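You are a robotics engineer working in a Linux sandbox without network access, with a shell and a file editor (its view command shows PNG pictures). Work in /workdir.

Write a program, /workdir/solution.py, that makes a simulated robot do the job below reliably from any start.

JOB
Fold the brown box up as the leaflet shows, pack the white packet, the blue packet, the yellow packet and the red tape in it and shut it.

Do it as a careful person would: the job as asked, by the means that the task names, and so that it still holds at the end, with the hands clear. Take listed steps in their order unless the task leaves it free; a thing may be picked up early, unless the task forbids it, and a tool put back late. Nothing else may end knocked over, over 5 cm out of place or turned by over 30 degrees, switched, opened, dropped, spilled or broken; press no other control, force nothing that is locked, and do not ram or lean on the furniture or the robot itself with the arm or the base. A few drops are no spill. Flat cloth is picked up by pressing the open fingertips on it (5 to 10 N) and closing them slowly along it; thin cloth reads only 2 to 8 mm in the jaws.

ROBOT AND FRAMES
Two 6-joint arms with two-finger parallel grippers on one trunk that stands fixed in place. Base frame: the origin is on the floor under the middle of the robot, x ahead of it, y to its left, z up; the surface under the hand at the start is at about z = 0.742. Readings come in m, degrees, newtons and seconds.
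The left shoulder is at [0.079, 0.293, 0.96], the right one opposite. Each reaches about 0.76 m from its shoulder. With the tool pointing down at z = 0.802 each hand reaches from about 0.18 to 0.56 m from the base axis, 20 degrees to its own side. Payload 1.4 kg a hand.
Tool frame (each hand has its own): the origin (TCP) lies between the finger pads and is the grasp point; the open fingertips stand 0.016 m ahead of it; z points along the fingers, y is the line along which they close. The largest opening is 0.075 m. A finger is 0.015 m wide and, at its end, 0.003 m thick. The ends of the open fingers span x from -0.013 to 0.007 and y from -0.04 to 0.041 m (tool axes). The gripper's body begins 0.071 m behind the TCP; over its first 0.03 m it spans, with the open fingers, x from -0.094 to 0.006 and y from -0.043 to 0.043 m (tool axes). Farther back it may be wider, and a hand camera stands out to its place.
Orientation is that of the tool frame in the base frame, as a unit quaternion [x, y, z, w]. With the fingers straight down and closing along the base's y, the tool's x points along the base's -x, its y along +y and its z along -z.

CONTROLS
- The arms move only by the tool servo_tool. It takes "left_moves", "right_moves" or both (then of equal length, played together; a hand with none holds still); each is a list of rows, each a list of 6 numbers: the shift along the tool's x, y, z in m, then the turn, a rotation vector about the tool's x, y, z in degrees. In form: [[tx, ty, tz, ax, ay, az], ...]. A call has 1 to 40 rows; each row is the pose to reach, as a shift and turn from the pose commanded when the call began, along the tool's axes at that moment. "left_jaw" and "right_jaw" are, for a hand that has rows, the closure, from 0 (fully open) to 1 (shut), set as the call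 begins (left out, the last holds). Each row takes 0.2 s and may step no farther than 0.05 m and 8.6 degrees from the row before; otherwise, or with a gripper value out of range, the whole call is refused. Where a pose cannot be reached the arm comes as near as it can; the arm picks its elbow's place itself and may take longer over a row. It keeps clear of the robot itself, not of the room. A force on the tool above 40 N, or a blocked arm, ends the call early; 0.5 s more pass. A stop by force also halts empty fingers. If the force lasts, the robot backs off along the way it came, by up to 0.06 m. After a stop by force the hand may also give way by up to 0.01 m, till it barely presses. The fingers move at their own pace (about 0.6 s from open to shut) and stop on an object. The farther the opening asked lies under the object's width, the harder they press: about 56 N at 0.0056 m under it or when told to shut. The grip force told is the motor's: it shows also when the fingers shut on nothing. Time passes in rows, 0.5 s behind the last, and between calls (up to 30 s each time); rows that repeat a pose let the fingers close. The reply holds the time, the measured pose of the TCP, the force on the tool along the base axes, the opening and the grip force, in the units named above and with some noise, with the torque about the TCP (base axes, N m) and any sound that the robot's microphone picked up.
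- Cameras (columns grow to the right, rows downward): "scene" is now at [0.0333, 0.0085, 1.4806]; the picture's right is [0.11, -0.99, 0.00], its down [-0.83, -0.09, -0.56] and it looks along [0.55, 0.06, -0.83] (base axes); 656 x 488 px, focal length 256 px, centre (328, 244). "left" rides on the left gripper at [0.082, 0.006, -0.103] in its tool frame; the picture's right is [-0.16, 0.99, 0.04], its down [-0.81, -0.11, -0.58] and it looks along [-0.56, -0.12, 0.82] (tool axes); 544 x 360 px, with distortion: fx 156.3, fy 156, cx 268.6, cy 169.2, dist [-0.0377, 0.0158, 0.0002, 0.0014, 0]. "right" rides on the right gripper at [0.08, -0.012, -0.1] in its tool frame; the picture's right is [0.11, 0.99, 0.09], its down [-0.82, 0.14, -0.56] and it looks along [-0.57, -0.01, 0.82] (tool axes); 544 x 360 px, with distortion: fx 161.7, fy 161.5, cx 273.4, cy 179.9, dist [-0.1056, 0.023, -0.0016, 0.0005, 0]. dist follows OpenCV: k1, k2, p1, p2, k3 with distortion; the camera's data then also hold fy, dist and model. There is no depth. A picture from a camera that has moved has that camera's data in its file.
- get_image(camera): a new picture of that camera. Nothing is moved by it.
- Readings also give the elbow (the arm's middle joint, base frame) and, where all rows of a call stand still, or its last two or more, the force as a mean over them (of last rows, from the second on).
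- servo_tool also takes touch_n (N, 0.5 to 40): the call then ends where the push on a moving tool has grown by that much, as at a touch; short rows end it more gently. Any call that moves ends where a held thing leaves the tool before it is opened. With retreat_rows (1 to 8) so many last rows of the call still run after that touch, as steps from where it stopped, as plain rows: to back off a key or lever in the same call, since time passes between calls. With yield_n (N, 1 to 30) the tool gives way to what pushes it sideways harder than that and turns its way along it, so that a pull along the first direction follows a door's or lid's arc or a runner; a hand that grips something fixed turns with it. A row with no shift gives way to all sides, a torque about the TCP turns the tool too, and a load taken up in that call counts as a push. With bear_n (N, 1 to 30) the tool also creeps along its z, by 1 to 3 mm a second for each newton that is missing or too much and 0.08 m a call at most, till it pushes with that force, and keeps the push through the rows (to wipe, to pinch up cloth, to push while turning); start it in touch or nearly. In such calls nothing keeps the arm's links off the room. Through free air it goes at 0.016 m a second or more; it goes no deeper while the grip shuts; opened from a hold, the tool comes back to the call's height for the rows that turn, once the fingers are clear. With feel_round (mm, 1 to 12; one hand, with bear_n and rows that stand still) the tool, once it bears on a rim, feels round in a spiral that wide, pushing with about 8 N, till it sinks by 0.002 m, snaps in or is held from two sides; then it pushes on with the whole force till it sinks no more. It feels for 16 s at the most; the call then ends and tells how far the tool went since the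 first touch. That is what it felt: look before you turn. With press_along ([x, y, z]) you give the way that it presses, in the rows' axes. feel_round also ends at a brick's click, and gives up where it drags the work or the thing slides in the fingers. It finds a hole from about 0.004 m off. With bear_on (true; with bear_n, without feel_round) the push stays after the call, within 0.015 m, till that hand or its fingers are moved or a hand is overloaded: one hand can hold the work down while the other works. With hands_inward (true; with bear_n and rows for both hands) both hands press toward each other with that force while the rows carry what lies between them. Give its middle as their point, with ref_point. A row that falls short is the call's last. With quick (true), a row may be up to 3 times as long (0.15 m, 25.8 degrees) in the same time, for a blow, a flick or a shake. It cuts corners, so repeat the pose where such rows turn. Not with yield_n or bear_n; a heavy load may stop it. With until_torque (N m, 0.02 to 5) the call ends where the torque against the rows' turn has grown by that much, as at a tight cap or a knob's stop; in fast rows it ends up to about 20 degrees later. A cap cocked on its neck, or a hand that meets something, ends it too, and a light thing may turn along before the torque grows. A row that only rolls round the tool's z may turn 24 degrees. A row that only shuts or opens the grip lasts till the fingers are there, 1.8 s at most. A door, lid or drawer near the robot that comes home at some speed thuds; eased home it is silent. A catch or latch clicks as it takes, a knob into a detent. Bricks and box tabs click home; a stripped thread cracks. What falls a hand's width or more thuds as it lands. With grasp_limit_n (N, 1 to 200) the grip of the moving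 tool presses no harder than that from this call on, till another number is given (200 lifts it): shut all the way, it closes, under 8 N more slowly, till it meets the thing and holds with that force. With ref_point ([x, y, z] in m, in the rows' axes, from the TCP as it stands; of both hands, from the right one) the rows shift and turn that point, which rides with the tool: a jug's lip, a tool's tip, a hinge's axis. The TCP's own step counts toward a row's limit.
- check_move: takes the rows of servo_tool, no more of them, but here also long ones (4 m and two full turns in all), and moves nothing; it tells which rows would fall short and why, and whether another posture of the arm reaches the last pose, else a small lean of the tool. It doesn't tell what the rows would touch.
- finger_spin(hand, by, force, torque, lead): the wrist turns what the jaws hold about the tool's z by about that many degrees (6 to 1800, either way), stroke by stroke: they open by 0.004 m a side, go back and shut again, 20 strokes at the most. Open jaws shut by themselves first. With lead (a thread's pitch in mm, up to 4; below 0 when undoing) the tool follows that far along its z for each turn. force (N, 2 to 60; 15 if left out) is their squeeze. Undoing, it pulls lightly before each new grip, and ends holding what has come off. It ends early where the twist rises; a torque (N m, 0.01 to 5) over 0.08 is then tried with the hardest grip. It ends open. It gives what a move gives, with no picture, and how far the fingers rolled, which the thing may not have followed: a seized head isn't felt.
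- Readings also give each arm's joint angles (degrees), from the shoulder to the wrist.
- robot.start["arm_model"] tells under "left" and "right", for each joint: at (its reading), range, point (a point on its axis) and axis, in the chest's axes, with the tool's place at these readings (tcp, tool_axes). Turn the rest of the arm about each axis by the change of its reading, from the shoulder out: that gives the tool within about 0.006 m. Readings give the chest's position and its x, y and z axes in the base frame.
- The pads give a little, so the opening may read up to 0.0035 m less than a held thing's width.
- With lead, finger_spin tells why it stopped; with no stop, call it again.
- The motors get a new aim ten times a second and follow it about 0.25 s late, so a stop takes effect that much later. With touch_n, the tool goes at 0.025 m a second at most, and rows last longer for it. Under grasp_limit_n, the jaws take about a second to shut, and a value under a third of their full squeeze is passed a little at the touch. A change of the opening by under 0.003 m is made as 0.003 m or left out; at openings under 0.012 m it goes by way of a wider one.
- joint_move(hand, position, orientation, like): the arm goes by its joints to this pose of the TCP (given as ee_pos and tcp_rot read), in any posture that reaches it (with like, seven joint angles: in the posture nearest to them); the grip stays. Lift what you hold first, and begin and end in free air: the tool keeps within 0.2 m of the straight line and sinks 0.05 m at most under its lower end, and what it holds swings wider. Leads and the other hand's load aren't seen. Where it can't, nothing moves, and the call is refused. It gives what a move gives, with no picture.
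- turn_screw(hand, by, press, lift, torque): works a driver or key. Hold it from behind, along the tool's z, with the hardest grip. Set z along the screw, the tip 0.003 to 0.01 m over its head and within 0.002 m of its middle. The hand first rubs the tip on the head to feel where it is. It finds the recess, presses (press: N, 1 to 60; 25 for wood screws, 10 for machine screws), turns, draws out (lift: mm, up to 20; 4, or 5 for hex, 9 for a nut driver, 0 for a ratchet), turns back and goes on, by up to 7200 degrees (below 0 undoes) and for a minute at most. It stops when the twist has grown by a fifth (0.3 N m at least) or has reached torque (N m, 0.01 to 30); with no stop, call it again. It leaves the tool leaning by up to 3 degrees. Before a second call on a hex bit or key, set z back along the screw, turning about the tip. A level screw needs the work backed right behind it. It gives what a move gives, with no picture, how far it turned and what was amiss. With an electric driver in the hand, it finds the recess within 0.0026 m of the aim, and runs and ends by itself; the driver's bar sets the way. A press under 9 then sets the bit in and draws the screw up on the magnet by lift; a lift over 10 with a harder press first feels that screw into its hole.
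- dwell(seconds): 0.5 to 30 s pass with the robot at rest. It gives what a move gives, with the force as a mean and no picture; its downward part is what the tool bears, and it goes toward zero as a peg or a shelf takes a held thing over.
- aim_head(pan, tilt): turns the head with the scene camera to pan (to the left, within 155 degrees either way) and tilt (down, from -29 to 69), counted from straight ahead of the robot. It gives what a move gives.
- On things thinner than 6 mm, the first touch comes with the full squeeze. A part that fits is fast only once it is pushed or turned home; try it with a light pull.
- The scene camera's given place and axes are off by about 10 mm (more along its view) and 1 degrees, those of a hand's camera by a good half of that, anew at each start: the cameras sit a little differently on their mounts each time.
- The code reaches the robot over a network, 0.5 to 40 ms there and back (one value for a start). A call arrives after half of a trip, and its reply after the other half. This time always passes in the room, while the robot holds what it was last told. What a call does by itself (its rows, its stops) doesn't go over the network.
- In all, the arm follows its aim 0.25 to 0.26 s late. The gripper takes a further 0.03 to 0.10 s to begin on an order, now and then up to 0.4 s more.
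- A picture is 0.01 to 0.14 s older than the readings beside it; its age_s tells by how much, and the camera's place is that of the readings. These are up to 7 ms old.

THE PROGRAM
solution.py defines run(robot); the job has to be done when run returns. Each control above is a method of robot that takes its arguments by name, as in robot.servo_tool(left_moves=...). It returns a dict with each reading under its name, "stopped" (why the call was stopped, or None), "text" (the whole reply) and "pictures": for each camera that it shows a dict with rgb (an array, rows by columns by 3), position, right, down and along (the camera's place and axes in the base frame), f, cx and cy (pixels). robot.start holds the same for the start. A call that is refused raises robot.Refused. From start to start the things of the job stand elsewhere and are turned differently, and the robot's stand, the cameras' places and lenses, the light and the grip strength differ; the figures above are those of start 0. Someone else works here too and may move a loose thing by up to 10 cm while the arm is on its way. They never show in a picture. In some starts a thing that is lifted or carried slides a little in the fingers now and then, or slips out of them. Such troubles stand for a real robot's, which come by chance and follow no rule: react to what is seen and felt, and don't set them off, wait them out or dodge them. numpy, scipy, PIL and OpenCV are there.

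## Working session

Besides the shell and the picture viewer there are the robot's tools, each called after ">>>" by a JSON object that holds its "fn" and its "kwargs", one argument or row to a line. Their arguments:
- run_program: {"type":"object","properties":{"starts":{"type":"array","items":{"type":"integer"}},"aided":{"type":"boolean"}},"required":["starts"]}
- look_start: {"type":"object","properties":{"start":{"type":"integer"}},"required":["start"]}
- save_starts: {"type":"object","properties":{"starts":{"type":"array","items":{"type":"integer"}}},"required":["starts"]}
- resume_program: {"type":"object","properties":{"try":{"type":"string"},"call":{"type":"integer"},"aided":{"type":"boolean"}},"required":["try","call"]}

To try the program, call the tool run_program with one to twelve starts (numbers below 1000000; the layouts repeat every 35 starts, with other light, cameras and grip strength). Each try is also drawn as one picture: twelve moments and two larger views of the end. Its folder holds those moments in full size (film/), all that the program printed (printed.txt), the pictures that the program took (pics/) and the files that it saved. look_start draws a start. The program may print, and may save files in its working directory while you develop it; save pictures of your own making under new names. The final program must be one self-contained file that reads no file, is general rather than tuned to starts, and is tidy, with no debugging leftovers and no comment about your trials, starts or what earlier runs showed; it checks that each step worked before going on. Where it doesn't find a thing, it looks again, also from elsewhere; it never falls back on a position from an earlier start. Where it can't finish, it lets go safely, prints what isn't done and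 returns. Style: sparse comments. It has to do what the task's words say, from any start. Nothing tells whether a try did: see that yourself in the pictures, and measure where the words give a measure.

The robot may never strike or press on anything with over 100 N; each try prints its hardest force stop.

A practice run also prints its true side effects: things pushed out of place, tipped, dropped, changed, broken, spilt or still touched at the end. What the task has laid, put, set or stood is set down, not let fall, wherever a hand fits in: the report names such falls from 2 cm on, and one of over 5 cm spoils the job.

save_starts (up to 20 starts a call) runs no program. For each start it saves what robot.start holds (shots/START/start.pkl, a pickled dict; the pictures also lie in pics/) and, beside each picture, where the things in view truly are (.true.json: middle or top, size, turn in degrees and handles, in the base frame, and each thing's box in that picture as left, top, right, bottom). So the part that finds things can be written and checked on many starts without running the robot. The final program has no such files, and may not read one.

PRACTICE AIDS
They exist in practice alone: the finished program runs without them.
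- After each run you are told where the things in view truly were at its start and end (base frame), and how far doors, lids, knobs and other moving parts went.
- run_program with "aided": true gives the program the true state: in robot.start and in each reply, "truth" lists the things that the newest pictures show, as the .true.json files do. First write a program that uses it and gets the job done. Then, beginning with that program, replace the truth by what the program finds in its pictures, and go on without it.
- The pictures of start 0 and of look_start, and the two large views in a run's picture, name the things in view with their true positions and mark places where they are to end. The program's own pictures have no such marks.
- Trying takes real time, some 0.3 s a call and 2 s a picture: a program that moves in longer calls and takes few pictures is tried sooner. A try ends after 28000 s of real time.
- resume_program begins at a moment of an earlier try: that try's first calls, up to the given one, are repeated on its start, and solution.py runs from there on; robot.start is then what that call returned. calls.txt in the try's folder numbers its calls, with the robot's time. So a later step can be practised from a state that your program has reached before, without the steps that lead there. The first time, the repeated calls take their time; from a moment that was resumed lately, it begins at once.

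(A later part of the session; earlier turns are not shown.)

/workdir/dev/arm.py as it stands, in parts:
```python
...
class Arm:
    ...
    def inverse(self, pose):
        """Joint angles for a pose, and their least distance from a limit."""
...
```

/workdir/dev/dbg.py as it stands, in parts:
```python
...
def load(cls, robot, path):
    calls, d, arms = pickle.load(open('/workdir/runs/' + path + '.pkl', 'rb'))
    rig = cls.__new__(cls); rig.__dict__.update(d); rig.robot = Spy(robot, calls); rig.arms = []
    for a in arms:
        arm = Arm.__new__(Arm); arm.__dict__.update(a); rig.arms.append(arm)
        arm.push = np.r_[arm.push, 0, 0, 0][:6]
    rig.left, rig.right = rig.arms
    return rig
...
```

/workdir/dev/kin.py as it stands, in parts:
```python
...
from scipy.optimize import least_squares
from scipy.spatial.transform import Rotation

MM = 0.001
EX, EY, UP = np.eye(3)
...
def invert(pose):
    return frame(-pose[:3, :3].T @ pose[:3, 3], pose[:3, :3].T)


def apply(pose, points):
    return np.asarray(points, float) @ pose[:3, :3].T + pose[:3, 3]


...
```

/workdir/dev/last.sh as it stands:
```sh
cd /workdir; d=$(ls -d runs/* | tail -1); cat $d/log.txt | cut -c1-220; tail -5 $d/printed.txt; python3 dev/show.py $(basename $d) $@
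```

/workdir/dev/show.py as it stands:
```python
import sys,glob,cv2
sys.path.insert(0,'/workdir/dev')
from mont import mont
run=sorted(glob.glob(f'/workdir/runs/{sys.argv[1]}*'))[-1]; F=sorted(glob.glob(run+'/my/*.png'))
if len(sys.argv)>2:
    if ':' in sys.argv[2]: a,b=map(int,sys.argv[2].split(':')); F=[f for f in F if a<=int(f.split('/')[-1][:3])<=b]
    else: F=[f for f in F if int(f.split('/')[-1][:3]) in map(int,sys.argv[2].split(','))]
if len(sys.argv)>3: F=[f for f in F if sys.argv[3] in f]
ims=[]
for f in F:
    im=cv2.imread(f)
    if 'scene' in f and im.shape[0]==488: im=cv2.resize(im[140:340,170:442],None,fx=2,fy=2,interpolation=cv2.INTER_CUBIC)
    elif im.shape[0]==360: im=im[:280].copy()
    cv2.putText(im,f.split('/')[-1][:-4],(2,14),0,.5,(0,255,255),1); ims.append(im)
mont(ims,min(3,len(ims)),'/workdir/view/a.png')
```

```bash
bash /workdir/dev/last.sh 2>/dev/null | grep -E "dwell|to120|open.*flap" | sed 's/: r.*|/|/'
```

```text
106 to120 r0.2 g54.1 t-0.09| flap=120
108 open r-0.0 g0.1 t-0.02| box376,-58,750/176/0 flap=60
112 to120 r0.1 g54.4 t-0.15| box368,-58,750/176/0 flap=120
114 open r-0.0 g0.1 t0.01| flap=63
118 to120 r0.7 g53.8 t-0.13| box364,-59,750/177/0 flap=120
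119 dwell r0.7 g54.6 t-0.09|
121 open r-0.1 g0.0 t0.03| box363,-59,750/178/0 flap=69
125 to120 r0.7 g54.1 t-0.10| box356,-60,750/178/0 flap=120
126 dwell r0.7 g54.2 t-0.06|
128 open r-0.1 g0.1 t0.02| box355,-59,750/179/0 flap=71
132 to120 r0.4 g53.8 t-0.08| box351,-60,750/179/0 flap=120
133 dwell r0.4 g54.2 t-0.04|
135 open r-0.0 g0.2 t0.01| flap=71
139 to120 r0.3 g53.8 t-0.10| box343,-59,750/-179/0 flap=120
140 dwell r0.3 g54.0 t-0.09|
142 open r-0.1 g0.1 t0.01| flap=71
146 to120 r0.4 g54.3 t-0.12| box338,-60,750/-179/0 flap=120
147 dwell r0.4 g54.0 t-0.05|
148 dwell r0.4 g53.7 t-0.04|
149 dwell r0.4 g54.0 t-0.07|
150 dwell r0.4 g53.9 t-0.06|
152 open r-0.3 g0.0 t-0.01| flap=71
```

```bash
cd /workdir/dev
cat > body.py <<'E'
from arm import *
from scipy.spatial import ConvexHull

# ---------------------------------------------------------------- the robot's shape


def corners(xs, ys, zs):
    return np.array([[x, y, z] for x in xs for y in ys for z in zs], float)


FINGER = np.vstack([corners((-7.5, 7.5), (0, 3), [0]), corners((-60, 7.5), (0, 22), [-72])]) * MM
PALM = np.vstack([corners((-94, 7), (-48, 48), (-87, -112)), corners((-88, 7), (-22, 22), [-70])]) * MM
KNUCKLE = corners((-80, 7.5), (0, 26), (-70, -87)) * MM
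CAMERA = np.vstack([corners((66, 100), (-20, 20), (-104, -140)), corners([0], (-12, 12), (-125, -150))]) * MM
PLATE = np.array([[-0.06, -0.4, 0.875], [0.12, 0.4, 0.895]])


class Solid:
    def __init__(self, points):
        self.points, self.planes = points, np.unique(ConvexHull(points).equations.round(6), axis=0)

    def distance(self, points):
        return np.min((points @ self.planes[:, :3].T + self.planes[:, 3]).max(1), initial=1)


JAW_PARTS, HAND_PARTS = [Solid(FINGER), Solid(KNUCKLE)], [Solid(PALM), Solid(CAMERA)]


class Shape:
    """An arm in one posture: its hand as convex solids, the rest as a chain of balls."""

    RADII = np.r_[[0.042] * 7, [0.04] * 7, [0.036] * 6]

    def __init__(self, arm, angles, opening, base=np.eye(4)):
        links = base @ np.array(arm.links(angles))
        self.pose, self.opening = links[5] @ arm.tool, opening
        shoulder, elbow, fore = (apply(links[j], arm.points[j]) for j in (1, 2, 3))
        wrist, palm = apply(links[3], arm.wrist), apply(self.pose, [-0.044, 0, -0.135])
        self.balls = np.vstack([np.linspace(shoulder, elbow, 7),
                                np.linspace(apply(links[2], arm.points[2] + [0.03, 0, 0.055]), fore, 7),
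                                np.linspace(wrist, palm, 3), apply(links[3], arm.wrist + [[0, 0, 0.035], [0.035, 0, 0], [0.03, 0, 0.04]])])
        jaw = np.vstack([FINGER, KNUCKLE]) + EY * opening / 2
        self.corners = apply(self.pose, np.vstack([jaw, jaw * [1, -1, 1], PALM, CAMERA]))

    def distance(self, points, fingers=True):
        local = apply(invert(self.pose), points)
        local = local[np.linalg.norm(local - [0, 0, -0.08], axis=1) < 0.18]
        folded = np.c_[local[:, 0], np.abs(local[:, 1]) - self.opening / 2, local[:, 2]]
        return min(*(part.distance(local) for part in HAND_PARTS), *(part.distance(folded) for part in JAW_PARTS[not fingers:]),
                   np.min(cdist(points, self.balls) - self.RADII, initial=1))

    def from_block(self, block):
        def away(points):
            return np.linalg.norm(points - np.clip(points, *block), axis=1)
        return min(away(self.corners).min(), (away(self.balls) - self.RADII)[2:].min())

    def from_arm(self, other):
        return min(self.distance(other.corners), other.distance(self.corners),
                   self.distance(other.balls) - 0.04, other.distance(self.balls) - 0.04)
E
sed -i 's/^from scipy.spatial.transform import Rotation/from scipy.spatial import ConvexHull\nfrom scipy.spatial.distance import cdist\nfrom scipy.spatial.transform import Rotation/' kin.py; sed -i '2d' body.py
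cat > t7.py <<'E'
from dbg import *
from body import *
class F: start={'truth':None}; Refused=None
rig=load(Rig,F,'018_start21/survey'); L,R=rig.arms
D=pickle.load(open('../runs/010_start21/checks.pkl','rb'))
print(D[0][1][:400])
for i,(poses,text,la) in enumerate(D):
    m=re.search(r'[Rr]ows? (\d+)[^;]*?would meet (the robot|the other)',text)
    sl=Shape(L,L.inverse(la)[0],0)
    d=[]
    for p in poses:
        s=Shape(R,R.inverse(p)[0],0); d.append(s.from_arm(sl) if i<40 else s.from_block(PLATE))
    d=np.array(d)*1000
    if m: k=int(m.group(1))-1; print(i,m.group(2)[4],k,d[max(k-1,0):k+1].round(),end=' | ')
E
python3 t7.py
```

```text
right hand would fall short: row 40 (row 40: the arm would meet the other arm; short by 0.005 m and 0.0 degrees; no clear posture reaches the last pose from here; it does with the tool turned by [12.0, 8.0, 5.0] degrees about the base axes)
0 o 39 [-18. -22.] | 2 o 6 [16. 11.] | 4 o 36 [-12. -10.] | 5 r 0 [193.] | 6 r 0 [199.] | 9 o 20 [-2. -1.] | 13 o 24 [7. 2.] | 15 o 16 [-0. -5.] | 18 o 8 [6. 1.] | 19 o 27 [-12. -17.] | 21 o 26 [-3. -8.] | 25 o 24 [-18. -18.] | 26 o 24 [-5. -8.] | 29 o 36 [-25. -31.] | 32 o 28 [-1. -4.] | 33 o 23 [18. 13.] | 34 o 23 [ 3. -2.] | 36 o 36 [ -5. -10.] | 37 o 24 [-17. -22.] | 39 o 34 [-11. -16.] | 40 r 29 [0. 0.] | 41 r 36 [21. 19.] | 42 r 25 [10.  8.] | 43 r 19 [13.  7.] | 44 r 18 [35. 30.] | 45 r 33 [5. 5.] | 46 r 10 [65. 60.] | 47 r 32 [0. 0.] | 48 r 29 [0. 0.] | 49 r 14 [ -9. -10.] | 50 r 30 [0. 0.] | 51 r 33 [0. 0.] | 52 r 25 [17. 11.] | 53 r 37 [39. 34.] | 54 r 32 [17. 16.] | 55 r 25 [2. 0.] | 56 r 34 [10.  4.] | 57 r 34 [0. 0.] | 58 r 34 [0. 0.] | 59 r 16 [30. 24.] | 60 r 32 [0. 0.] | 61 r 36 [23. 17.] | 62 r 36 [10. 10.] | 63 r 34 [0. 0.] | 65 r 10 [40. 36.] | 66 r 36 [0. 0.] | 67 r 32 [0. 0.]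 | 68 r 35 [5. 5.] | 69 r 29 [0. 0.] | 70 r 32 [0. 0.] | 71 r 25 [0. 0.] | 72 r 24 [13.  7.] | 73 r 26 [40. 34.] | 75 r 36 [12. 12.] | 76 r 34 [19. 13.] | 77 r 18 [23. 18.] | 78 r 35 [10.  9.] | 79 r 34 [0. 0.] | 
```

```bash
cd /workdir; ls; ls dev; wc -l dev/*.py
```

```text
dev
pics
runs
shots
solution.py
start0
view
arm.py
arm0.py
body.py
build.py
cal1.pkl
cal1.py
cal2.py
cal3.py
cal4.pkl
cam.py
dbg.py
geo.py
kin.py
last.sh
mont.py
rig0.py
show.py
t1.py
t2.py
t3.py
t4.py
t5.py
t6.py
t7.py
t8.py
t9.py
vis0.py
x1.py
x2.py
x_cal.py
  111 dev/arm.py
   51 dev/arm0.py
   58 dev/body.py
    7 dev/build.py
   72 dev/cal1.py
   45 dev/cal2.py
   37 dev/cal3.py
   11 dev/cam.py
   57 dev/dbg.py
   20 dev/geo.py
   75 dev/kin.py
    8 dev/mont.py
  167 dev/rig0.py
   15 dev/show.py
   23 dev/t1.py
   29 dev/t2.py
   14 dev/t3.py
    9 dev/t4.py
   13 dev/t5.py
   16 dev/t6.py
   14 dev/t7.py
   34 dev/t8.py
   34 dev/t9.py
  170 dev/vis0.py
   33 dev/x1.py
   22 dev/x2.py
   48 dev/x_cal.py
 1193 total
```

```bash
cd /workdir/dev; cat kin.py arm.py body.py
```

```text
import cv2
import numpy as np
from scipy import ndimage
from scipy.optimize import least_squares
from scipy.spatial import ConvexHull
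from scipy.spatial.distance import cdist
from scipy.spatial.transform import Rotation

MM = 0.001
EX, EY, UP = np.eye(3)


class Failed(Exception):
    pass


# ---------------------------------------------------------------- geometry


def unit(v):
    v = np.asarray(v, float)
    return v / np.maximum(np.linalg.norm(v, axis=-1, keepdims=True), 1e-12)


def sind(degrees):
    return np.sin(np.radians(degrees))


def cosd(degrees):
    return np.cos(np.radians(degrees))


def turn(vector):
    """Rotation matrix of a rotation vector in degrees."""
    return cv2.Rodrigues(np.radians(np.asarray(vector, float)))[0]


def turn_vector(matrix):
    return Rotation.from_matrix(matrix).as_rotvec(degrees=True)


def frame(position=(0, 0, 0), axes=np.eye(3)):
    pose = np.eye(4)
    pose[:3, :3], pose[:3, 3] = axes, position
    return pose


def invert(pose):
    return frame(-pose[:3, :3].T @ pose[:3, 3], pose[:3, :3].T)


def apply(pose, points):
    return np.asarray(points, float) @ pose[:3, :3].T + pose[:3, 3]


def about(point, axis, degrees):
    """The motion that turns about a line."""
    axes = turn(np.asarray(axis, float) * degrees)
    return frame(point - axes @ point, axes)


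def nudge(six):
    """A small motion, from three shifts in mm and three turns in degrees."""
    return frame(np.asarray(six[:3]) * MM, turn(six[3:6]))


def blend(a, b, share):
    spin = turn_vector(a[:3, :3].T @ b[:3, :3])
    return frame(a[:3, 3] + share * (b[:3, 3] - a[:3, 3]), a[:3, :3] @ turn(share * spin))


def gap(a, b):
    """Distance (m) and angle (degrees) between two poses."""
    cosine = (np.trace(a[:3, :3].T @ b[:3, :3]) - 1) / 2
    return np.linalg.norm(a[:3, 3] - b[:3, 3]), np.degrees(np.arccos(np.clip(cosine, -1, 1)))
from kin import *

# ---------------------------------------------------------------- arms

JOINTS = [0, 1, 3, 4, 5, 6]
SQUARE = np.array([0.0, 0.0, 90.0, 90.0, 90.0, 0.0])
DOWN = np.diag([-1.0, 1.0, -1.0])
TIP = frame([0, 0, 0.016])
SAG = np.array([0, 0.07, 0.02, 0.5, 0.5, 0.5])  # degrees per N m
SOFTNESS = np.degrees(1 / np.array([80.0, 80, 80, 10, 10, 10]))
FRICTION = np.array([0.17, 0.38, 0.26, 0.2, 0.2, 0.2])  # degrees of lag


class Arm:
    """One arm with its calibration. Its poses are those of the point between the fingertips."""

    def __init__(self, name, model, chest):
        self.name = name
        self.range = np.array(model["range"])[JOINTS]
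        self.points, self.axes = [], []
        pose = frame(chest)
        for j, angle in zip(JOINTS, SQUARE):
            point, axis = np.array(model["point"][j]), unit(model["axis"][j])
            self.points.append(apply(pose, point))
            self.axes.append(np.round(pose[:3, :3] @ axis))
            pose = pose @ about(point, axis, angle - model["at"][j])
        tool_axes = np.round(pose[:3, :3] @ np.array(model["tool_axes"]).T)
        self.tool = frame(apply(pose, model["tcp"]), tool_axes) @ TIP
        self.wrist = np.array([*self.points[3][:2], self.points[4][2]])
        self.offsets, self.foot, self.mount = np.zeros(6), np.eye(4), np.eye(4)
        self.shift = np.zeros(3)
        self.aim = self.read = self.goal = None
        self.push, self.lead = np.zeros(6), np.zeros(6)
        self.opening, self.force = 0.075, np.zeros(3)

    def links(self, angles):
        poses, pose = [], np.eye(4)
        for point, axis, angle in zip(self.points, self.axes, angles - SQUARE):
            pose = pose @ about(point, axis, angle)
            poses.append(pose)
        return poses

    def forward(self, angles):
        return self.links(angles)[-1] @ self.tool

    def inverse(self, pose):
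        """Joint angles for a pose, and their least distance from a limit."""
        foot, shoulder, elbow, fore = self.points[:4]
        motion = pose @ invert(self.tool)
        wrist = apply(motion, self.wrist) - foot
        heading = np.arctan2(wrist[1], wrist[0])
        m = turn(-np.degrees(heading) * UP) @ motion[:3, :3]
        pitch, roll = np.arctan2(m[0, 2], m[2, 2]), np.arctan2(m[1, 0], m[1, 1])
        lean = -np.arcsin(np.clip(m[1, 2], -1, 1))
        drop = fore[2] - self.wrist[2]
        out = np.hypot(*wrist[:2]) + drop * np.sin(pitch) - (shoulder - foot)[0]
        high = wrist[2] + drop * np.cos(pitch) - (shoulder - foot)[2]
        upper, lower = np.linalg.norm(elbow - shoulder), np.linalg.norm(fore - elbow)
        cosine = (out ** 2 + high ** 2 - upper ** 2 - lower ** 2) / (2 * upper * lower)
        bend = np.arccos(np.clip(cosine, -1, 1))
        first = np.arctan2(out, high) - np.arctan2(lower * np.sin(bend), upper + lower * np.cos(bend))
        second = bend + np.arctan2((fore - elbow)[2], (fore - elbow)[0])
        angles = np.degrees([heading * self.axes[0][2], first, second, np.pi + pitch - first - second,
                             np.pi / 2 + lean * self.axes[4][0], roll * self.axes[5][2]])
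        stretch = np.degrees(bend) - 18 - 200 * max(cosine - 1, 0)
        return angles, min(np.min(angles - self.range[:, 0]), np.min(self.range[:, 1] - angles), stretch)

    def sag(self, angles):
        links, p = self.links(angles), self.points
        middles = [p[0], (p[1] + p[2]) / 2, (p[2] + p[3]) / 2, p[3] + [0.02, 0, -0.05], self.wrist,
                   self.wrist + [-0.01, 0, -0.08]]
        weights = 9.8 * np.array([0, 1.4, 1.0, 0.45, 0.35, 0.6])
        places = np.array([apply(link, middle) for link, middle in zip(links, middles)])
        torques = np.zeros(6)
        for j, link in enumerate(links):
            lever, axis = weights[j:] @ (places[j:] - apply(link, p[j])), link[:3, :3] @ self.axes[j]
            torques[j] = lever[0] * axis[1] - lever[1] * axis[0]
        return SAG * torques

    def base(self, angles):
        """The readings' error as a whole. Its shift dwindles as the arm gets straight."""
        outward = abs(self.shift @ turn(angles[0] * self.axes[0])[:, 0]) / MM
        return frame(self.shift * min(1, 0.415 * max(angles[2] - 14, 1) / max(outward, 0.1))) @ self.foot

    def to_true(self, read):
        angles = self.inverse(read)[0]
        return self.base(angles) @ self.forward(angles + self.offsets + self.sag(angles))

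    def solve(self, pose):
        """The links' true angles for a pose, and their distance from a limit."""
        angles = self.inverse(frame(-self.shift) @ pose)[0]
        for _ in range(2):
            angles, margin = self.inverse(invert(self.base(angles)) @ pose)
        read = angles - self.offsets
        return angles, min(margin, np.min(read - self.range[:, 0]), np.min(self.range[:, 1] - read))

    def torques(self, angles, push):
        links = self.links(angles)
        tip = (links[-1] @ self.tool)[:3, 3]
        return np.array([(np.cross(tip - apply(link, point), push[:3]) + push[3:]) @ link[:3, :3] @ axis
                         for link, point, axis in zip(links, self.points, self.axes)])

    def motors(self, pose, push=np.zeros(6)):
        """The motors' angles for a pose, and what must be added to them to push with a force."""
        angles = self.solve(pose)[0]
        give = self.torques(angles, push) * (SOFTNESS + SAG) if np.any(push) else 0
        return angles - self.offsets - self.sag(angles), give

    @property
    def pose(self):
        return self.to_true(self.read)
from arm import *

# ---------------------------------------------------------------- the robot's shape


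def corners(xs, ys, zs):
    return np.array([[x, y, z] for x in xs for y in ys for z in zs], float)


FINGER = np.vstack([corners((-7.5, 7.5), (0, 3), [0]), corners((-60, 7.5), (0, 22), [-72])]) * MM
PALM = np.vstack([corners((-94, 7), (-48, 48), (-87, -112)), corners((-88, 7), (-22, 22), [-70])]) * MM
KNUCKLE = corners((-80, 7.5), (0, 26), (-70, -87)) * MM
CAMERA = np.vstack([corners((66, 100), (-20, 20), (-104, -140)), corners([0], (-12, 12), (-125, -150))]) * MM
PLATE = np.array([[-0.06, -0.4, 0.875], [0.12, 0.4, 0.895]])


class Solid:
    def __init__(self, points):
        self.points, self.planes = points, np.unique(ConvexHull(points).equations.round(6), axis=0)

    def distance(self, points):
        return np.min((points @ self.planes[:, :3].T + self.planes[:, 3]).max(1), initial=1)


JAW_PARTS, HAND_PARTS = [Solid(FINGER), Solid(KNUCKLE)], [Solid(PALM), Solid(CAMERA)]


class Shape:
    """An arm in one posture: its hand as convex solids, the rest as a chain of balls."""

    RADII = np.r_[[0.042] * 7, [0.04] * 7, [0.036] * 6]

    def __init__(self, arm, angles, opening, base=np.eye(4)):
        links = base @ np.array(arm.links(angles))
        self.pose, self.opening = links[5] @ arm.tool, opening
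        shoulder, elbow, fore = (apply(links[j], arm.points[j]) for j in (1, 2, 3))
        wrist, palm = apply(links[3], arm.wrist), apply(self.pose, [-0.044, 0, -0.135])
        self.balls = np.vstack([np.linspace(shoulder, elbow, 7),
                                np.linspace(apply(links[2], arm.points[2] + [0.03, 0, 0.055]), fore, 7),
                                np.linspace(wrist, palm, 3), apply(links[3], arm.wrist + [[0, 0, 0.035], [0.035, 0, 0], [0.03, 0, 0.04]])])
        jaw = np.vstack([FINGER, KNUCKLE]) + EY * opening / 2
        self.corners = apply(self.pose, np.vstack([jaw, jaw * [1, -1, 1], PALM, CAMERA]))

    def distance(self, points, fingers=True):
        local = apply(invert(self.pose), points)
        local = local[np.linalg.norm(local - [0, 0, -0.08], axis=1) < 0.18]
        folded = np.c_[local[:, 0], np.abs(local[:, 1]) - self.opening / 2, local[:, 2]]
        return min(*(part.distance(local) for part in HAND_PARTS), *(part.distance(folded) for part in JAW_PARTS[not fingers:]),
                   np.min(cdist(points, self.balls) - self.RADII, initial=1))

    def from_block(self, block):
        def away(points):
            return np.linalg.norm(points - np.clip(points, *block), axis=1)
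        return min(away(self.corners).min(), (away(self.balls) - self.RADII)[2:].min())

    def from_arm(self, other):
        return min(self.distance(other.corners), other.distance(self.corners),
                   self.distance(other.balls) - 0.04, other.distance(self.balls) - 0.04)
```

```bash
cd /workdir/dev; cat vis0.py rig0.py dbg.py build.py last.sh
```

```text
from arm import *

# ---------------------------------------------------------------- pictures


class View:
    """A picture with its camera."""

    def __init__(self, picture):
        self.rgb = np.asarray(picture["rgb"], np.float32)
        self.focal = np.array([picture["f"], picture.get("fy", picture["f"])])
        self.centre = np.array([picture["cx"], picture["cy"]]) - 0.5
        self.dist = np.array(picture.get("dist", np.zeros(5)), float)
        u, _, v = np.linalg.svd(np.stack([picture["right"], picture["down"], picture["along"]], 1))
        self.given = self.pose = frame(picture["position"], u @ v)
        self.arm = self.hand = self.angles = None
        self.hidden = np.zeros(self.rgb.shape[:2], np.uint8)

    def pixels(self, local):
        depth = np.maximum(local[..., 2], 1e-3)
        x, y = local[..., 0] / depth, local[..., 1] / depth
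        k1, k2, p1, p2, k3 = self.dist
        r = np.minimum(x * x + y * y, 9)
        scale = 1 + r * (k1 + r * (k2 + r * k3))
        return self.centre + self.focal * np.stack([x * scale + 2 * p1 * x * y + p2 * (r + 2 * x * x),
                                                    y * scale + 2 * p2 * x * y + p1 * (r + 2 * y * y)], -1)

    def project(self, points):
        return self.pixels(apply(invert(self.pose), points))

    def shows(self, local, border=4):
        pixels = self.pixels(local)
        framed = np.all((pixels > border) & (pixels < np.array(self.rgb.shape[1::-1]) - border), -1)
        return framed & (local[..., 2] > 0.02) & (np.hypot(local[..., 0], local[..., 1]) < 2 * local[..., 2])


def sample(image, pixels):
    pixels = np.asarray(pixels, np.float32)
    if pixels.ndim == 2:
        return sample(image, pixels[None])[0]
    return cv2.remap(image, pixels[..., 0], pixels[..., 1], cv2.INTER_LINEAR, borderMode=cv2.BORDER_REPLICATE)


HALF_OUTLINE = np.array([
    [32, -205], [34, -208], [66, -208], [68, -205], [86.3, -205], [88.7, -154.5], [130, -154.5], [141, -133],
    [141, -93], [142.5, -93], [142.5, 93], [141, 93], [141, 131], [130, 151], [88, 152], [100, 157], [112, 168],
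    [122, 182], [131, 200], [131, 307], [88, 323], [83.5, 330], [71, 373]])
OUTLINE = np.vstack([HALF_OUTLINE, (HALF_OUTLINE * [-1, 1])[::-1]])


def rim(polygon, step=5):
    """Points (mm) along a counter-clockwise polygon, with the directions of its edges."""
    points, ways = [], []
    for a, b in zip(polygon, np.roll(polygon, -1, 0)):
        count = int(np.linalg.norm(b - a) / step)
        for k in range(count if count > 1 else 0):
            points.append([*(a + (b - a) * (k + 0.5) / count), 0])
            ways.append([*unit(b - a), 0])
    return np.array(points), np.array(ways)


def top_view(view, height, x_range, y_range, step):
    xs, ys = np.meshgrid(np.arange(*x_range, step), np.arange(*y_range, step), indexing="ij")
    points = np.stack([xs, ys, np.full_like(xs, height)], -1)
    return sample(view.rgb, view.project(points)), points


def search_blank(view, height):
    """The rough pose of the flat blank anywhere in the view, and how well its outline matches."""
    step = 0.004
    image, points = top_view(view, height, (-0.2, 1.1), (-0.95, 0.85), step)
    warmth = cv2.GaussianBlur((image[..., 0] - image[..., 2]) / (image.sum(2) + 30), (0, 0), 1.5)
    slope = np.stack(np.gradient(warmth), -1)
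    slope /= np.linalg.norm(slope, axis=2, keepdims=True) + 0.01
    edge, ways = rim(OUTLINE, 8)
    middle, best = np.array([0, 80, 0]), (-1, None)
    for yaw in range(0, 360, 2):
        axes = turn(yaw * UP)
        cells = np.round((edge - middle) @ axes.T * MM / step).astype(int) + 80
        score = sum(slope[i:i - 161, j:j - 161] @ inward[:2].astype(np.float32)
                    for (i, j, _), inward in zip(cells, np.cross(UP, ways) @ axes.T)) / len(cells)
        i, j = np.unravel_index(score.argmax(), score.shape)
        if score[i, j] > best[0]:
            best = score[i, j], frame(points[i + 80, j + 80] - axes @ middle * MM, axes)
    return best[1], best[0]


def trace_blank(view, box, reaches):
    """Fits the flat blank's outline. Gives its pose in the camera's frame with the covariance, or None."""
    pose = invert(view.pose) @ box
    inner = apply(pose, [[x, y, 0] for x in np.linspace(-0.06, 0.06, 9) for y in np.linspace(-0.15, 0.3, 30)])
    if view.shows(inner).sum() < 20:
        return None
    colours = sample(view.rgb, view.pixels(inner[view.shows(inner)]))
    card = np.median(colours[colours.sum(1) >= 0.6 * np.percentile(colours.sum(1), 85)], 0)
    warmth = (view.rgb[..., 0] - view.rgb[..., 2]) / max(card[0] - card[2], 20)
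    points, ways = rim(OUTLINE)
    points = (points + 1.5 * UP) * MM
    for reach in reaches:
        local = apply(pose, points)
        pixels = view.pixels(local)
        along = unit(view.pixels(apply(pose, points + ways * MM)) - pixels)
        normals = along[:, ::-1] * [-1, 1]
        steps = np.arange(-reach - 2, reach + 2.1, 0.5)
        lines = pixels[:, None] + steps[:, None] * normals[:, None]
        profile = sum(sample(warmth, lines + k * along[:, None]) for k in (-1, 0, 1)) / 3
        fall = -2 * ndimage.gaussian_filter1d(profile, 1.5, axis=1, order=1)
        peak, row = fall[:, 4:-4].argmax(1) + 4, np.arange(len(points))
        before, top, after = fall[row, peak - 1], fall[row, peak], fall[row, peak + 1]
        shift = steps[peak] + 0.25 * np.clip((before - after) / (before - 2 * top + after - 1e-9), -2, 2)
        found = pixels + shift[:, None] * normals
        good = view.shows(local) & (top > 0.1) & (top >= before) & (top >= after) & (sample(view.hidden, found) == 0)
        if good.sum() < 60:
            return None
        trace = points[good], found[good], normals[good]
        fit = least_squares(lambda x: np.r_[misfit(view, nudge(x) @ pose, trace), x[:3] * reach * 0.03],
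                            np.zeros(6), loss="cauchy", f_scale=max(reach / 6, 0.4))
        pose = nudge(fit.x) @ pose
    close = np.abs(misfit(view, pose, trace)) < 0.7
    if close.sum() < max(60, 0.6 * (view.shows(local) & (sample(view.hidden, pixels) == 0)).sum()):
        return None
    slopes = np.stack([misfit(view, nudge(0.1 * e) @ pose, trace) - misfit(view, pose, trace) for e in np.eye(6)], 1)
    return pose, np.linalg.inv(100 * slopes[close].T @ slopes[close])


def misfit(view, pose, trace):
    points, found, normals = trace
    return ((view.pixels(apply(pose, points)) - found) * normals).sum(1)


def six(pose):
    return np.r_[pose[:3, 3] / MM, turn_vector(pose[:3, :3])]


PLAY = np.array([0.12, 0.06, 0.06, 0.15, 0.15, 0.2])


def calibrate(arms, box, traced):
    """Fits the arms' errors, the cameras' mounts and the blank's pose to the traced views."""
    arm_spread = [0.6, 0.6, 0.5, 3, 2, 4, 3, 4, 9, 0.4, 0.3, 0.3, 20, 20, 10, 0.3, 0.6, 0.05]
    spread = np.array(2 * arm_spread + [8, 8, 18, 1, 1, 1] + [40, 40, 15, 5])

    def camera(view, head, play=0):
        arm = view.arm
        if arm is None:
            return view.given @ head
        return arm.base(view.angles) @ arm.forward(view.angles + arm.offsets + play) @ arm.bracket @ arm.mount

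    weights = []
    for view, (_, doubt) in traced:
        still = camera(view, np.eye(4))
        moves = np.array([six(invert(camera(view, np.eye(4), play)) @ still) for play in np.diag(PLAY)])
        weights.append(np.linalg.cholesky(np.linalg.inv(doubt + moves.T @ moves)).T)

    def misses(x):
        x = x * spread
        for arm, part in zip(arms, (x[:18], x[18:36])):
            foot = frame(arm.points[0] - 0.03 * UP)
            arm.offsets, arm.mount, arm.shift = part[:6], nudge(part[6:12]), part[12:15] * MM
            arm.foot = foot @ frame(axes=turn(part[15:] - 0.65 * EY)) @ invert(foot)
        head, place = nudge(x[36:42]), box @ nudge([*x[42:45], 0, 0, x[45]])
        return head, place, np.array([weight @ six(invert(camera(view, head)) @ place @ invert(seen))
                                      for weight, (view, (seen, _)) in zip(weights, traced)])

    def residuals(x):
        seen, homes = misses(x)[2].ravel(), [frame([0.35, arm.points[0][1], 0.85], DOWN) for arm in arms]
        return np.concatenate([seen, x] + [(arm.to_true(home) - home)[:3, 3] / 0.006 for arm, home in zip(arms, homes)])

    x = least_squares(residuals, np.zeros(len(spread)), loss="soft_l1", f_scale=3).x
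    return *misses(x), x * spread
from vis0 import *

# ---------------------------------------------------------------- robot

FINGER = np.array([[3, 0, 0], [-4, 0, 0], [3, 3, 0], [-4, 3, 0], [8, 0, -70], [8, 34, -70], [-35, 0, -70], [-35, 28, -70], [5, 5, -90], [-60, 0, -90]]) * MM
PALM = np.array([[x, y, z] for x in (-94, 8) for y in (-48, 48) for z in (-85, -125)]) * MM


class Rig:
    def __init__(self, robot):
        self.robot = robot
        start = robot.start
        self.arms = [Arm(name, start["arm_model"][name], start["chest position"]) for name in ("left", "right")]
        self.left, self.right = self.arms
        self.head = np.eye(4)
        self.note(start)
        for arm in self.arms:
            arm.aim = arm.goal = arm.read
            arm.bracket = invert(arm.read) @ View(start["pictures"][arm.name]).given

    def note(self, reply):
        for arm in self.arms:
            axes = Rotation.from_quat(reply[arm.name + "_tcp_rot"]).as_matrix()
            arm.read = frame(reply[arm.name + "_ee_pos"], axes) @ TIP
            arm.opening, arm.force = reply[arm.name + "_opening"], np.array(reply[arm.name + "_wrist_force"])
        return reply

    def look(self, arm=None):
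        name = arm.name if arm else "scene"
        view = View(self.robot.get_image(camera=name)["pictures"][name])
        if arm is None:
            view.pose = view.given @ self.head
            return view
        read = view.given @ invert(arm.bracket)
        angles = arm.inverse(read)[0]
        view.arm, view.bracket, view.angles = arm, arm.bracket, angles + arm.sag(angles)
        view.pose = arm.to_true(read) @ arm.bracket @ arm.mount
        to_camera = invert(arm.bracket @ arm.mount)
        for body in (PALM, FINGER + EY * arm.opening / 2, (FINGER + EY * arm.opening / 2) * [1, -1, 1]):
            cv2.fillConvexPoly(view.hidden, cv2.convexHull(view.pixels(apply(to_camera, body)).astype(np.int32)), 1)
        view.hidden = cv2.dilate(view.hidden, np.ones((15, 15), np.uint8))
        return view

    def jump(self, arm, pose):
        tcp = arm.forward(arm.motors(pose)[0]) @ invert(TIP)
        self.note(self.robot.joint_move(hand=arm.name, position=tcp[:3, 3].tolist(),
                                        orientation=Rotation.from_matrix(tcp[:3, :3]).as_quat().tolist()))
        arm.aim, arm.goal = tcp @ TIP, pose

    def send(self, rows, jaws=None, **options):
        """Plays rows of motor-side poses."""
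        count = max(len(r) for r in rows.values())
        rows = {arm: r + [r[-1]] * (count - len(r)) for arm, r in rows.items()}
        for first in range(0, count, 40):
            call = dict(options)
            for arm, poses in rows.items():
                steps = [TIP @ invert(arm.aim) @ pose @ invert(TIP) for pose in poses[first:first + 40]]
                call[arm.name + "_moves"] = [[*map(float, s[:3, 3]), *map(float, turn_vector(s[:3, :3]))] for s in steps]
                if jaws and arm in jaws:
                    call[arm.name + "_jaw"] = float(np.clip(1 - jaws[arm] / 0.075, 0, 1))
            reply = self.note(self.robot.servo_tool(**call))
            short = reply["stopped"] or "out of reach" in reply["text"]
            for arm, poses in rows.items():
                arm.aim = poses[first:first + 40][-1]
                if short:
                    arm.aim, arm.goal, arm.push = arm.read, arm.pose, np.zeros(6)
            self.robot.moved(self, {a: p[first:first + 40] for a, p in rows.items()}, reply)
            if short:
                break
        return reply

    def move(self, paths, speed=0.08, jaws=None, wait=0, **options):
        """Moves the fingertips in straight lines. A path's entry is a pose, or a pose with the force to push with."""
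        paths = {arm: [(arm.goal, arm.push)] + [w if isinstance(w, tuple) else (w, np.zeros(6))
                                                for w in (p if isinstance(p, list) else [p])] for arm, p in paths.items()}
        rows, last = {arm: [] for arm in paths}, {arm: arm.motors(arm.goal)[0] for arm in paths}
        for k in range(1, max(map(len, paths.values()))):
            legs = {arm: (*p[min(k - 1, len(p) - 1)], *p[min(k, len(p) - 1)]) for arm, p in paths.items()}
            count = int(1 + max(max(gap(a, b)[0] / (0.2 * speed), gap(a, b)[1] / 7 + np.linalg.norm(f - g) / 4)
                                for a, f, b, g in legs.values()))
            for arm, (a, f, b, g) in legs.items():
                for share in np.arange(1, count + 1) / count:
                    arm.goal, arm.push = blend(a, b, share), f + share * (g - f)
                    angles, give = arm.motors(arm.goal, arm.push)
                    arm.lead, last[arm] = np.clip(arm.lead + 2 * (angles - last[arm]), -FRICTION, FRICTION), angles
                    rows[arm].append(arm.forward(angles + give + arm.lead))
        return self.send({arm: r + r[-1:] * wait for arm, r in rows.items()}, jaws, **options)

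    def swing(self, goals, jaws=None):
        """Moves by the joints."""
        rows = {}
        for arm, pose in goals.items():
            a, b = arm.inverse(arm.aim)[0], arm.motors(pose)[0]
            arm.goal, arm.push, arm.lead = pose, np.zeros(6), np.clip(b - a, -FRICTION, FRICTION)
            for count in range(2, 200, 2):
                poses = [arm.forward(a + (b + arm.lead - a) * k / count) for k in range(count + 1)]
                if all(np.all(np.less(gap(p, q), (0.04, 8))) for p, q in zip(poses, poses[1:])):
                    break
            rows[arm] = poses[1:] + poses[-1:]
        return self.send(rows, jaws)

    def settle(self, arm, pose, within=0.001, tries=3):
        for _ in range(tries):
            miss = pose[:3, 3] - arm.pose[:3, 3]
            if np.linalg.norm(miss) < within:
                break
            self.move({arm: frame(miss) @ arm.goal}, wait=1)

    def parked(self, arm):
        side = 1 if arm is self.left else -1
        return frame([0.2, 0.52 * side, 1.0], turn(UP * 55 * side) @ DOWN)

    def survey_poses(self, arm, box):
        """Poses that show the blank to the hand's camera with the joints set as differently as may be."""
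        random, found = np.random.default_rng(0), []
        edge = apply(box, rim(OUTLINE, 15)[0] * MM)
        for _ in range(4000):
            place = apply(box, random.uniform([-0.1, -0.22, 0.09], [0.15, 0.3, 0.17]))
            heading = np.degrees(np.arctan2(*(place - arm.points[0])[1::-1]))
            pitch, lean, roll = random.uniform([-55, -40, -95], [15, 40, 95])
            pose = frame(place, turn(heading * UP) @ turn(pitch * EY) @ turn(lean * EX) @ turn(roll * UP) @ DOWN)
            seen = apply(invert(pose @ arm.bracket), edge)
            x, y = (seen[:, :2] / np.maximum(seen[:, 2:], 1e-3)).T
            if np.mean((np.abs(x) < 1.5) & (y > -0.95) & (y < np.where(np.abs(x) > 0.9, 0.8, 0))) < 0.6:
                continue
            angles, margin = arm.inverse(pose)
            if margin > 6 and apply(pose, [-0.044, 0, -0.18])[0] > 0.2:
                found.append((angles / [20, 25, 30, 25, 25, 60], pose))
            if len(found) == 80:
                break
        chosen = found[:1]
        while len(chosen) < min(7, len(found)):
            chosen.append(max(found, key=lambda f: min(np.linalg.norm(f[0] - c[0]) for c in chosen)))
        return [pose for _, pose in sorted(chosen, key=lambda c: c[0][5])]

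    def survey(self):
        for arm in self.arms:
            self.jump(arm, self.parked(arm))
        self.robot.aim_head(pan=-15, tilt=60)
        scene = self.look()
        box, score = search_blank(scene, 0.7435)
        views = [scene]
        for arm in self.arms:
            for pose in self.survey_poses(arm, box):
                self.swing({arm: pose})
                views.append(self.look(arm))
            self.swing({arm: self.parked(arm)})
        for reaches in ((30, 25, 16, 10, 6, 3, 2), (12, 6, 3, 2, 2)):
            traced = [(view, trace_blank(self.place(view), box, reaches if view.arm else (5, 3, 2))) for view in views]
            self.head, box, misses, x = calibrate(self.arms, box, [t for t in traced if t[1]])
        self.box = box
        log('survey', sum(t[1] is not None for t in traced), np.abs(misses).max(), '\n', x[:18], '\n', x[18:36], '\n', x[36:42], self.box[:3, 3] * 1000, turn_vector(self.box[:3, :3]))

    def place(self, view):
        arm = view.arm
        view.pose = view.given @ self.head if arm is None else \
            arm.to_true(view.given @ invert(arm.bracket)) @ arm.bracket @ arm.mount
        return view

    def at(self, point, along, camera):
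        """A hand's pose from its fingertips' place (mm), the fingers' direction and the camera's side, in the box's frame."""
        z = unit(along)
        y = unit(np.cross(z, camera))
        return self.box @ frame(np.asarray(point, float) * MM, np.stack([np.cross(y, z), y, z], 1))

    def way(self, vector):
        return self.box[:3, :3] @ vector
from rig0 import *
import pickle, os, re
np.set_printoptions(precision=1, suppress=True, linewidth=220)
def log(*a):
    with open('log.txt', 'a') as f: print(*a, file=f)
SHORT={'right side':'Rs','left side':'Ls','right front ear':'RFe','left front ear':'LFe','right back ear':'RBe','left back ear':'LBe','front wall':'fw','wall top':'top','inner wall':'in','back wall':'bw','lid':'lid','right lid wing':'Rw','left lid wing':'Lw','lid flap':'flap'}
STRICT=True
class Spy:
    def __init__(self, robot, calls=0):
        self.r, self.calls, self.start, self.Refused, self.truth, self.track = robot, calls, robot.start, robot.Refused, robot.start.get('truth'), []
    def __getattr__(self, name):
        def call(**k):
            self.calls += 1
            reply = getattr(self.r, name)(**k)
            self.truth = reply.get('truth')
            extra = [l for l in reply['text'].split('\n') if not re.match(r'(left|right)(_| joints)|time_s|chest|head|taken', l)]
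            if extra or reply['stopped']: log('  #', self.calls, name, reply['stopped'], extra)
            if name == 'get_image':
                os.makedirs('my', exist_ok=True); cv2.imwrite(f'my/{self.calls:03d}_{k["camera"]}.png', reply['pictures'][k['camera']]['rgb'][:, :, ::-1])
            return reply
        return call
    def moved(self, rig, rows, reply):
        for a, p in rows.items():
            self.track.append((self.calls, a.name, np.array([a.inverse(x)[0] for x in p]), a.inverse(a.read)[0], a.force))
        pickle.dump(self.track, open('track.pkl', 'wb'))
        if STRICT and 'out of reach' in reply['text']: raise SystemExit
    def state(self):
        out = []
        for t in self.truth or []:
            if t['name'] == 'brown box': out.insert(0, "box%.0f,%.0f,%.0f/%.0f/%.0f"%(*np.array(t['centre'])*1000,t['yaw'],t['tilt']))
            elif t['name'][10:] in SHORT and 'now' in t: out.append(f"{SHORT[t['name'][10:]]}={t['now']:.0f}")
        return ' '.join(out[:1] + sorted(o for o in out[1:]))
def save(rig, name):
    robot, rig.robot = rig.robot, None
    pickle.dump((robot.calls, {k: v for k, v in rig.__dict__.items() if k not in ('arms', 'left', 'right')}, [a.__dict__ for a in rig.arms]), open(name + '.pkl', 'wb'))
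    rig.robot = robot
    log('== saved', name, 'at call', robot.calls, robot.state())
def load(cls, robot, path):
    calls, d, arms = pickle.load(open('/workdir/runs/' + path + '.pkl', 'rb'))
    rig = cls.__new__(cls); rig.__dict__.update(d); rig.robot = Spy(robot, calls); rig.arms = []
    for a in arms:
        arm = Arm.__new__(Arm); arm.__dict__.update(a); rig.arms.append(arm)
        arm.push = np.r_[arm.push, 0, 0, 0][:6]
    rig.left, rig.right = rig.arms
    return rig
LAST=set()
def tell(rig, what, *arms):
    global LAST
    B = invert(rig.box); f=lambda v:','.join(f'{x:.0f}' for x in v); g=lambda v:','.join(f'{x:.1f}' for x in v)
    now=[w for w in rig.robot.state().replace('=-0','=0').split()]
    new=[w for w in now if w not in LAST and not (w.endswith('=0') and not any(l.startswith(w[:-1]) for l in LAST))]
    LAST={l for l in LAST if '=' in l and not any(l.split('=')[0]==w.split('=')[0] for w in now)}|set(now)
    log(f'{rig.robot.calls} {what}:', *[f"{a.name[0]} {g(apply(B, a.pose[:3,3])*1000)} e{f(B[:3,:3]@(a.pose-a.goal)[:3,3]*1000)} F{f(B[:3,:3]@a.force)}"+(f" o{a.opening*1000:.1f}" if a.opening>.0005 else '') for a in arms], '|', *new)

def cheat(rig):
    t=[t for t in rig.robot.truth if t['name']=='brown box'][0]
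    rig.box=frame(np.array([*t['centre'][:2],0])+[.0006,-.0031,rig.box[2,3]],turn(UP*(t['yaw']+.2)))
import sys,re
out=[]
for f in sys.argv[1:]:
    t=open(f'/workdir/dev/{f}.py').read()
    t=re.sub(r'(?m)^from \w+ import \*\n','',t)
    out.append(t.strip('\n'))
open('/workdir/solution.py','w').write('\n\n\n'.join(out)+'\n')
cd /workdir; d=$(ls -d runs/* | tail -1); cat $d/log.txt | cut -c1-220; tail -5 $d/printed.txt; python3 dev/show.py $(basename $d) $@
```

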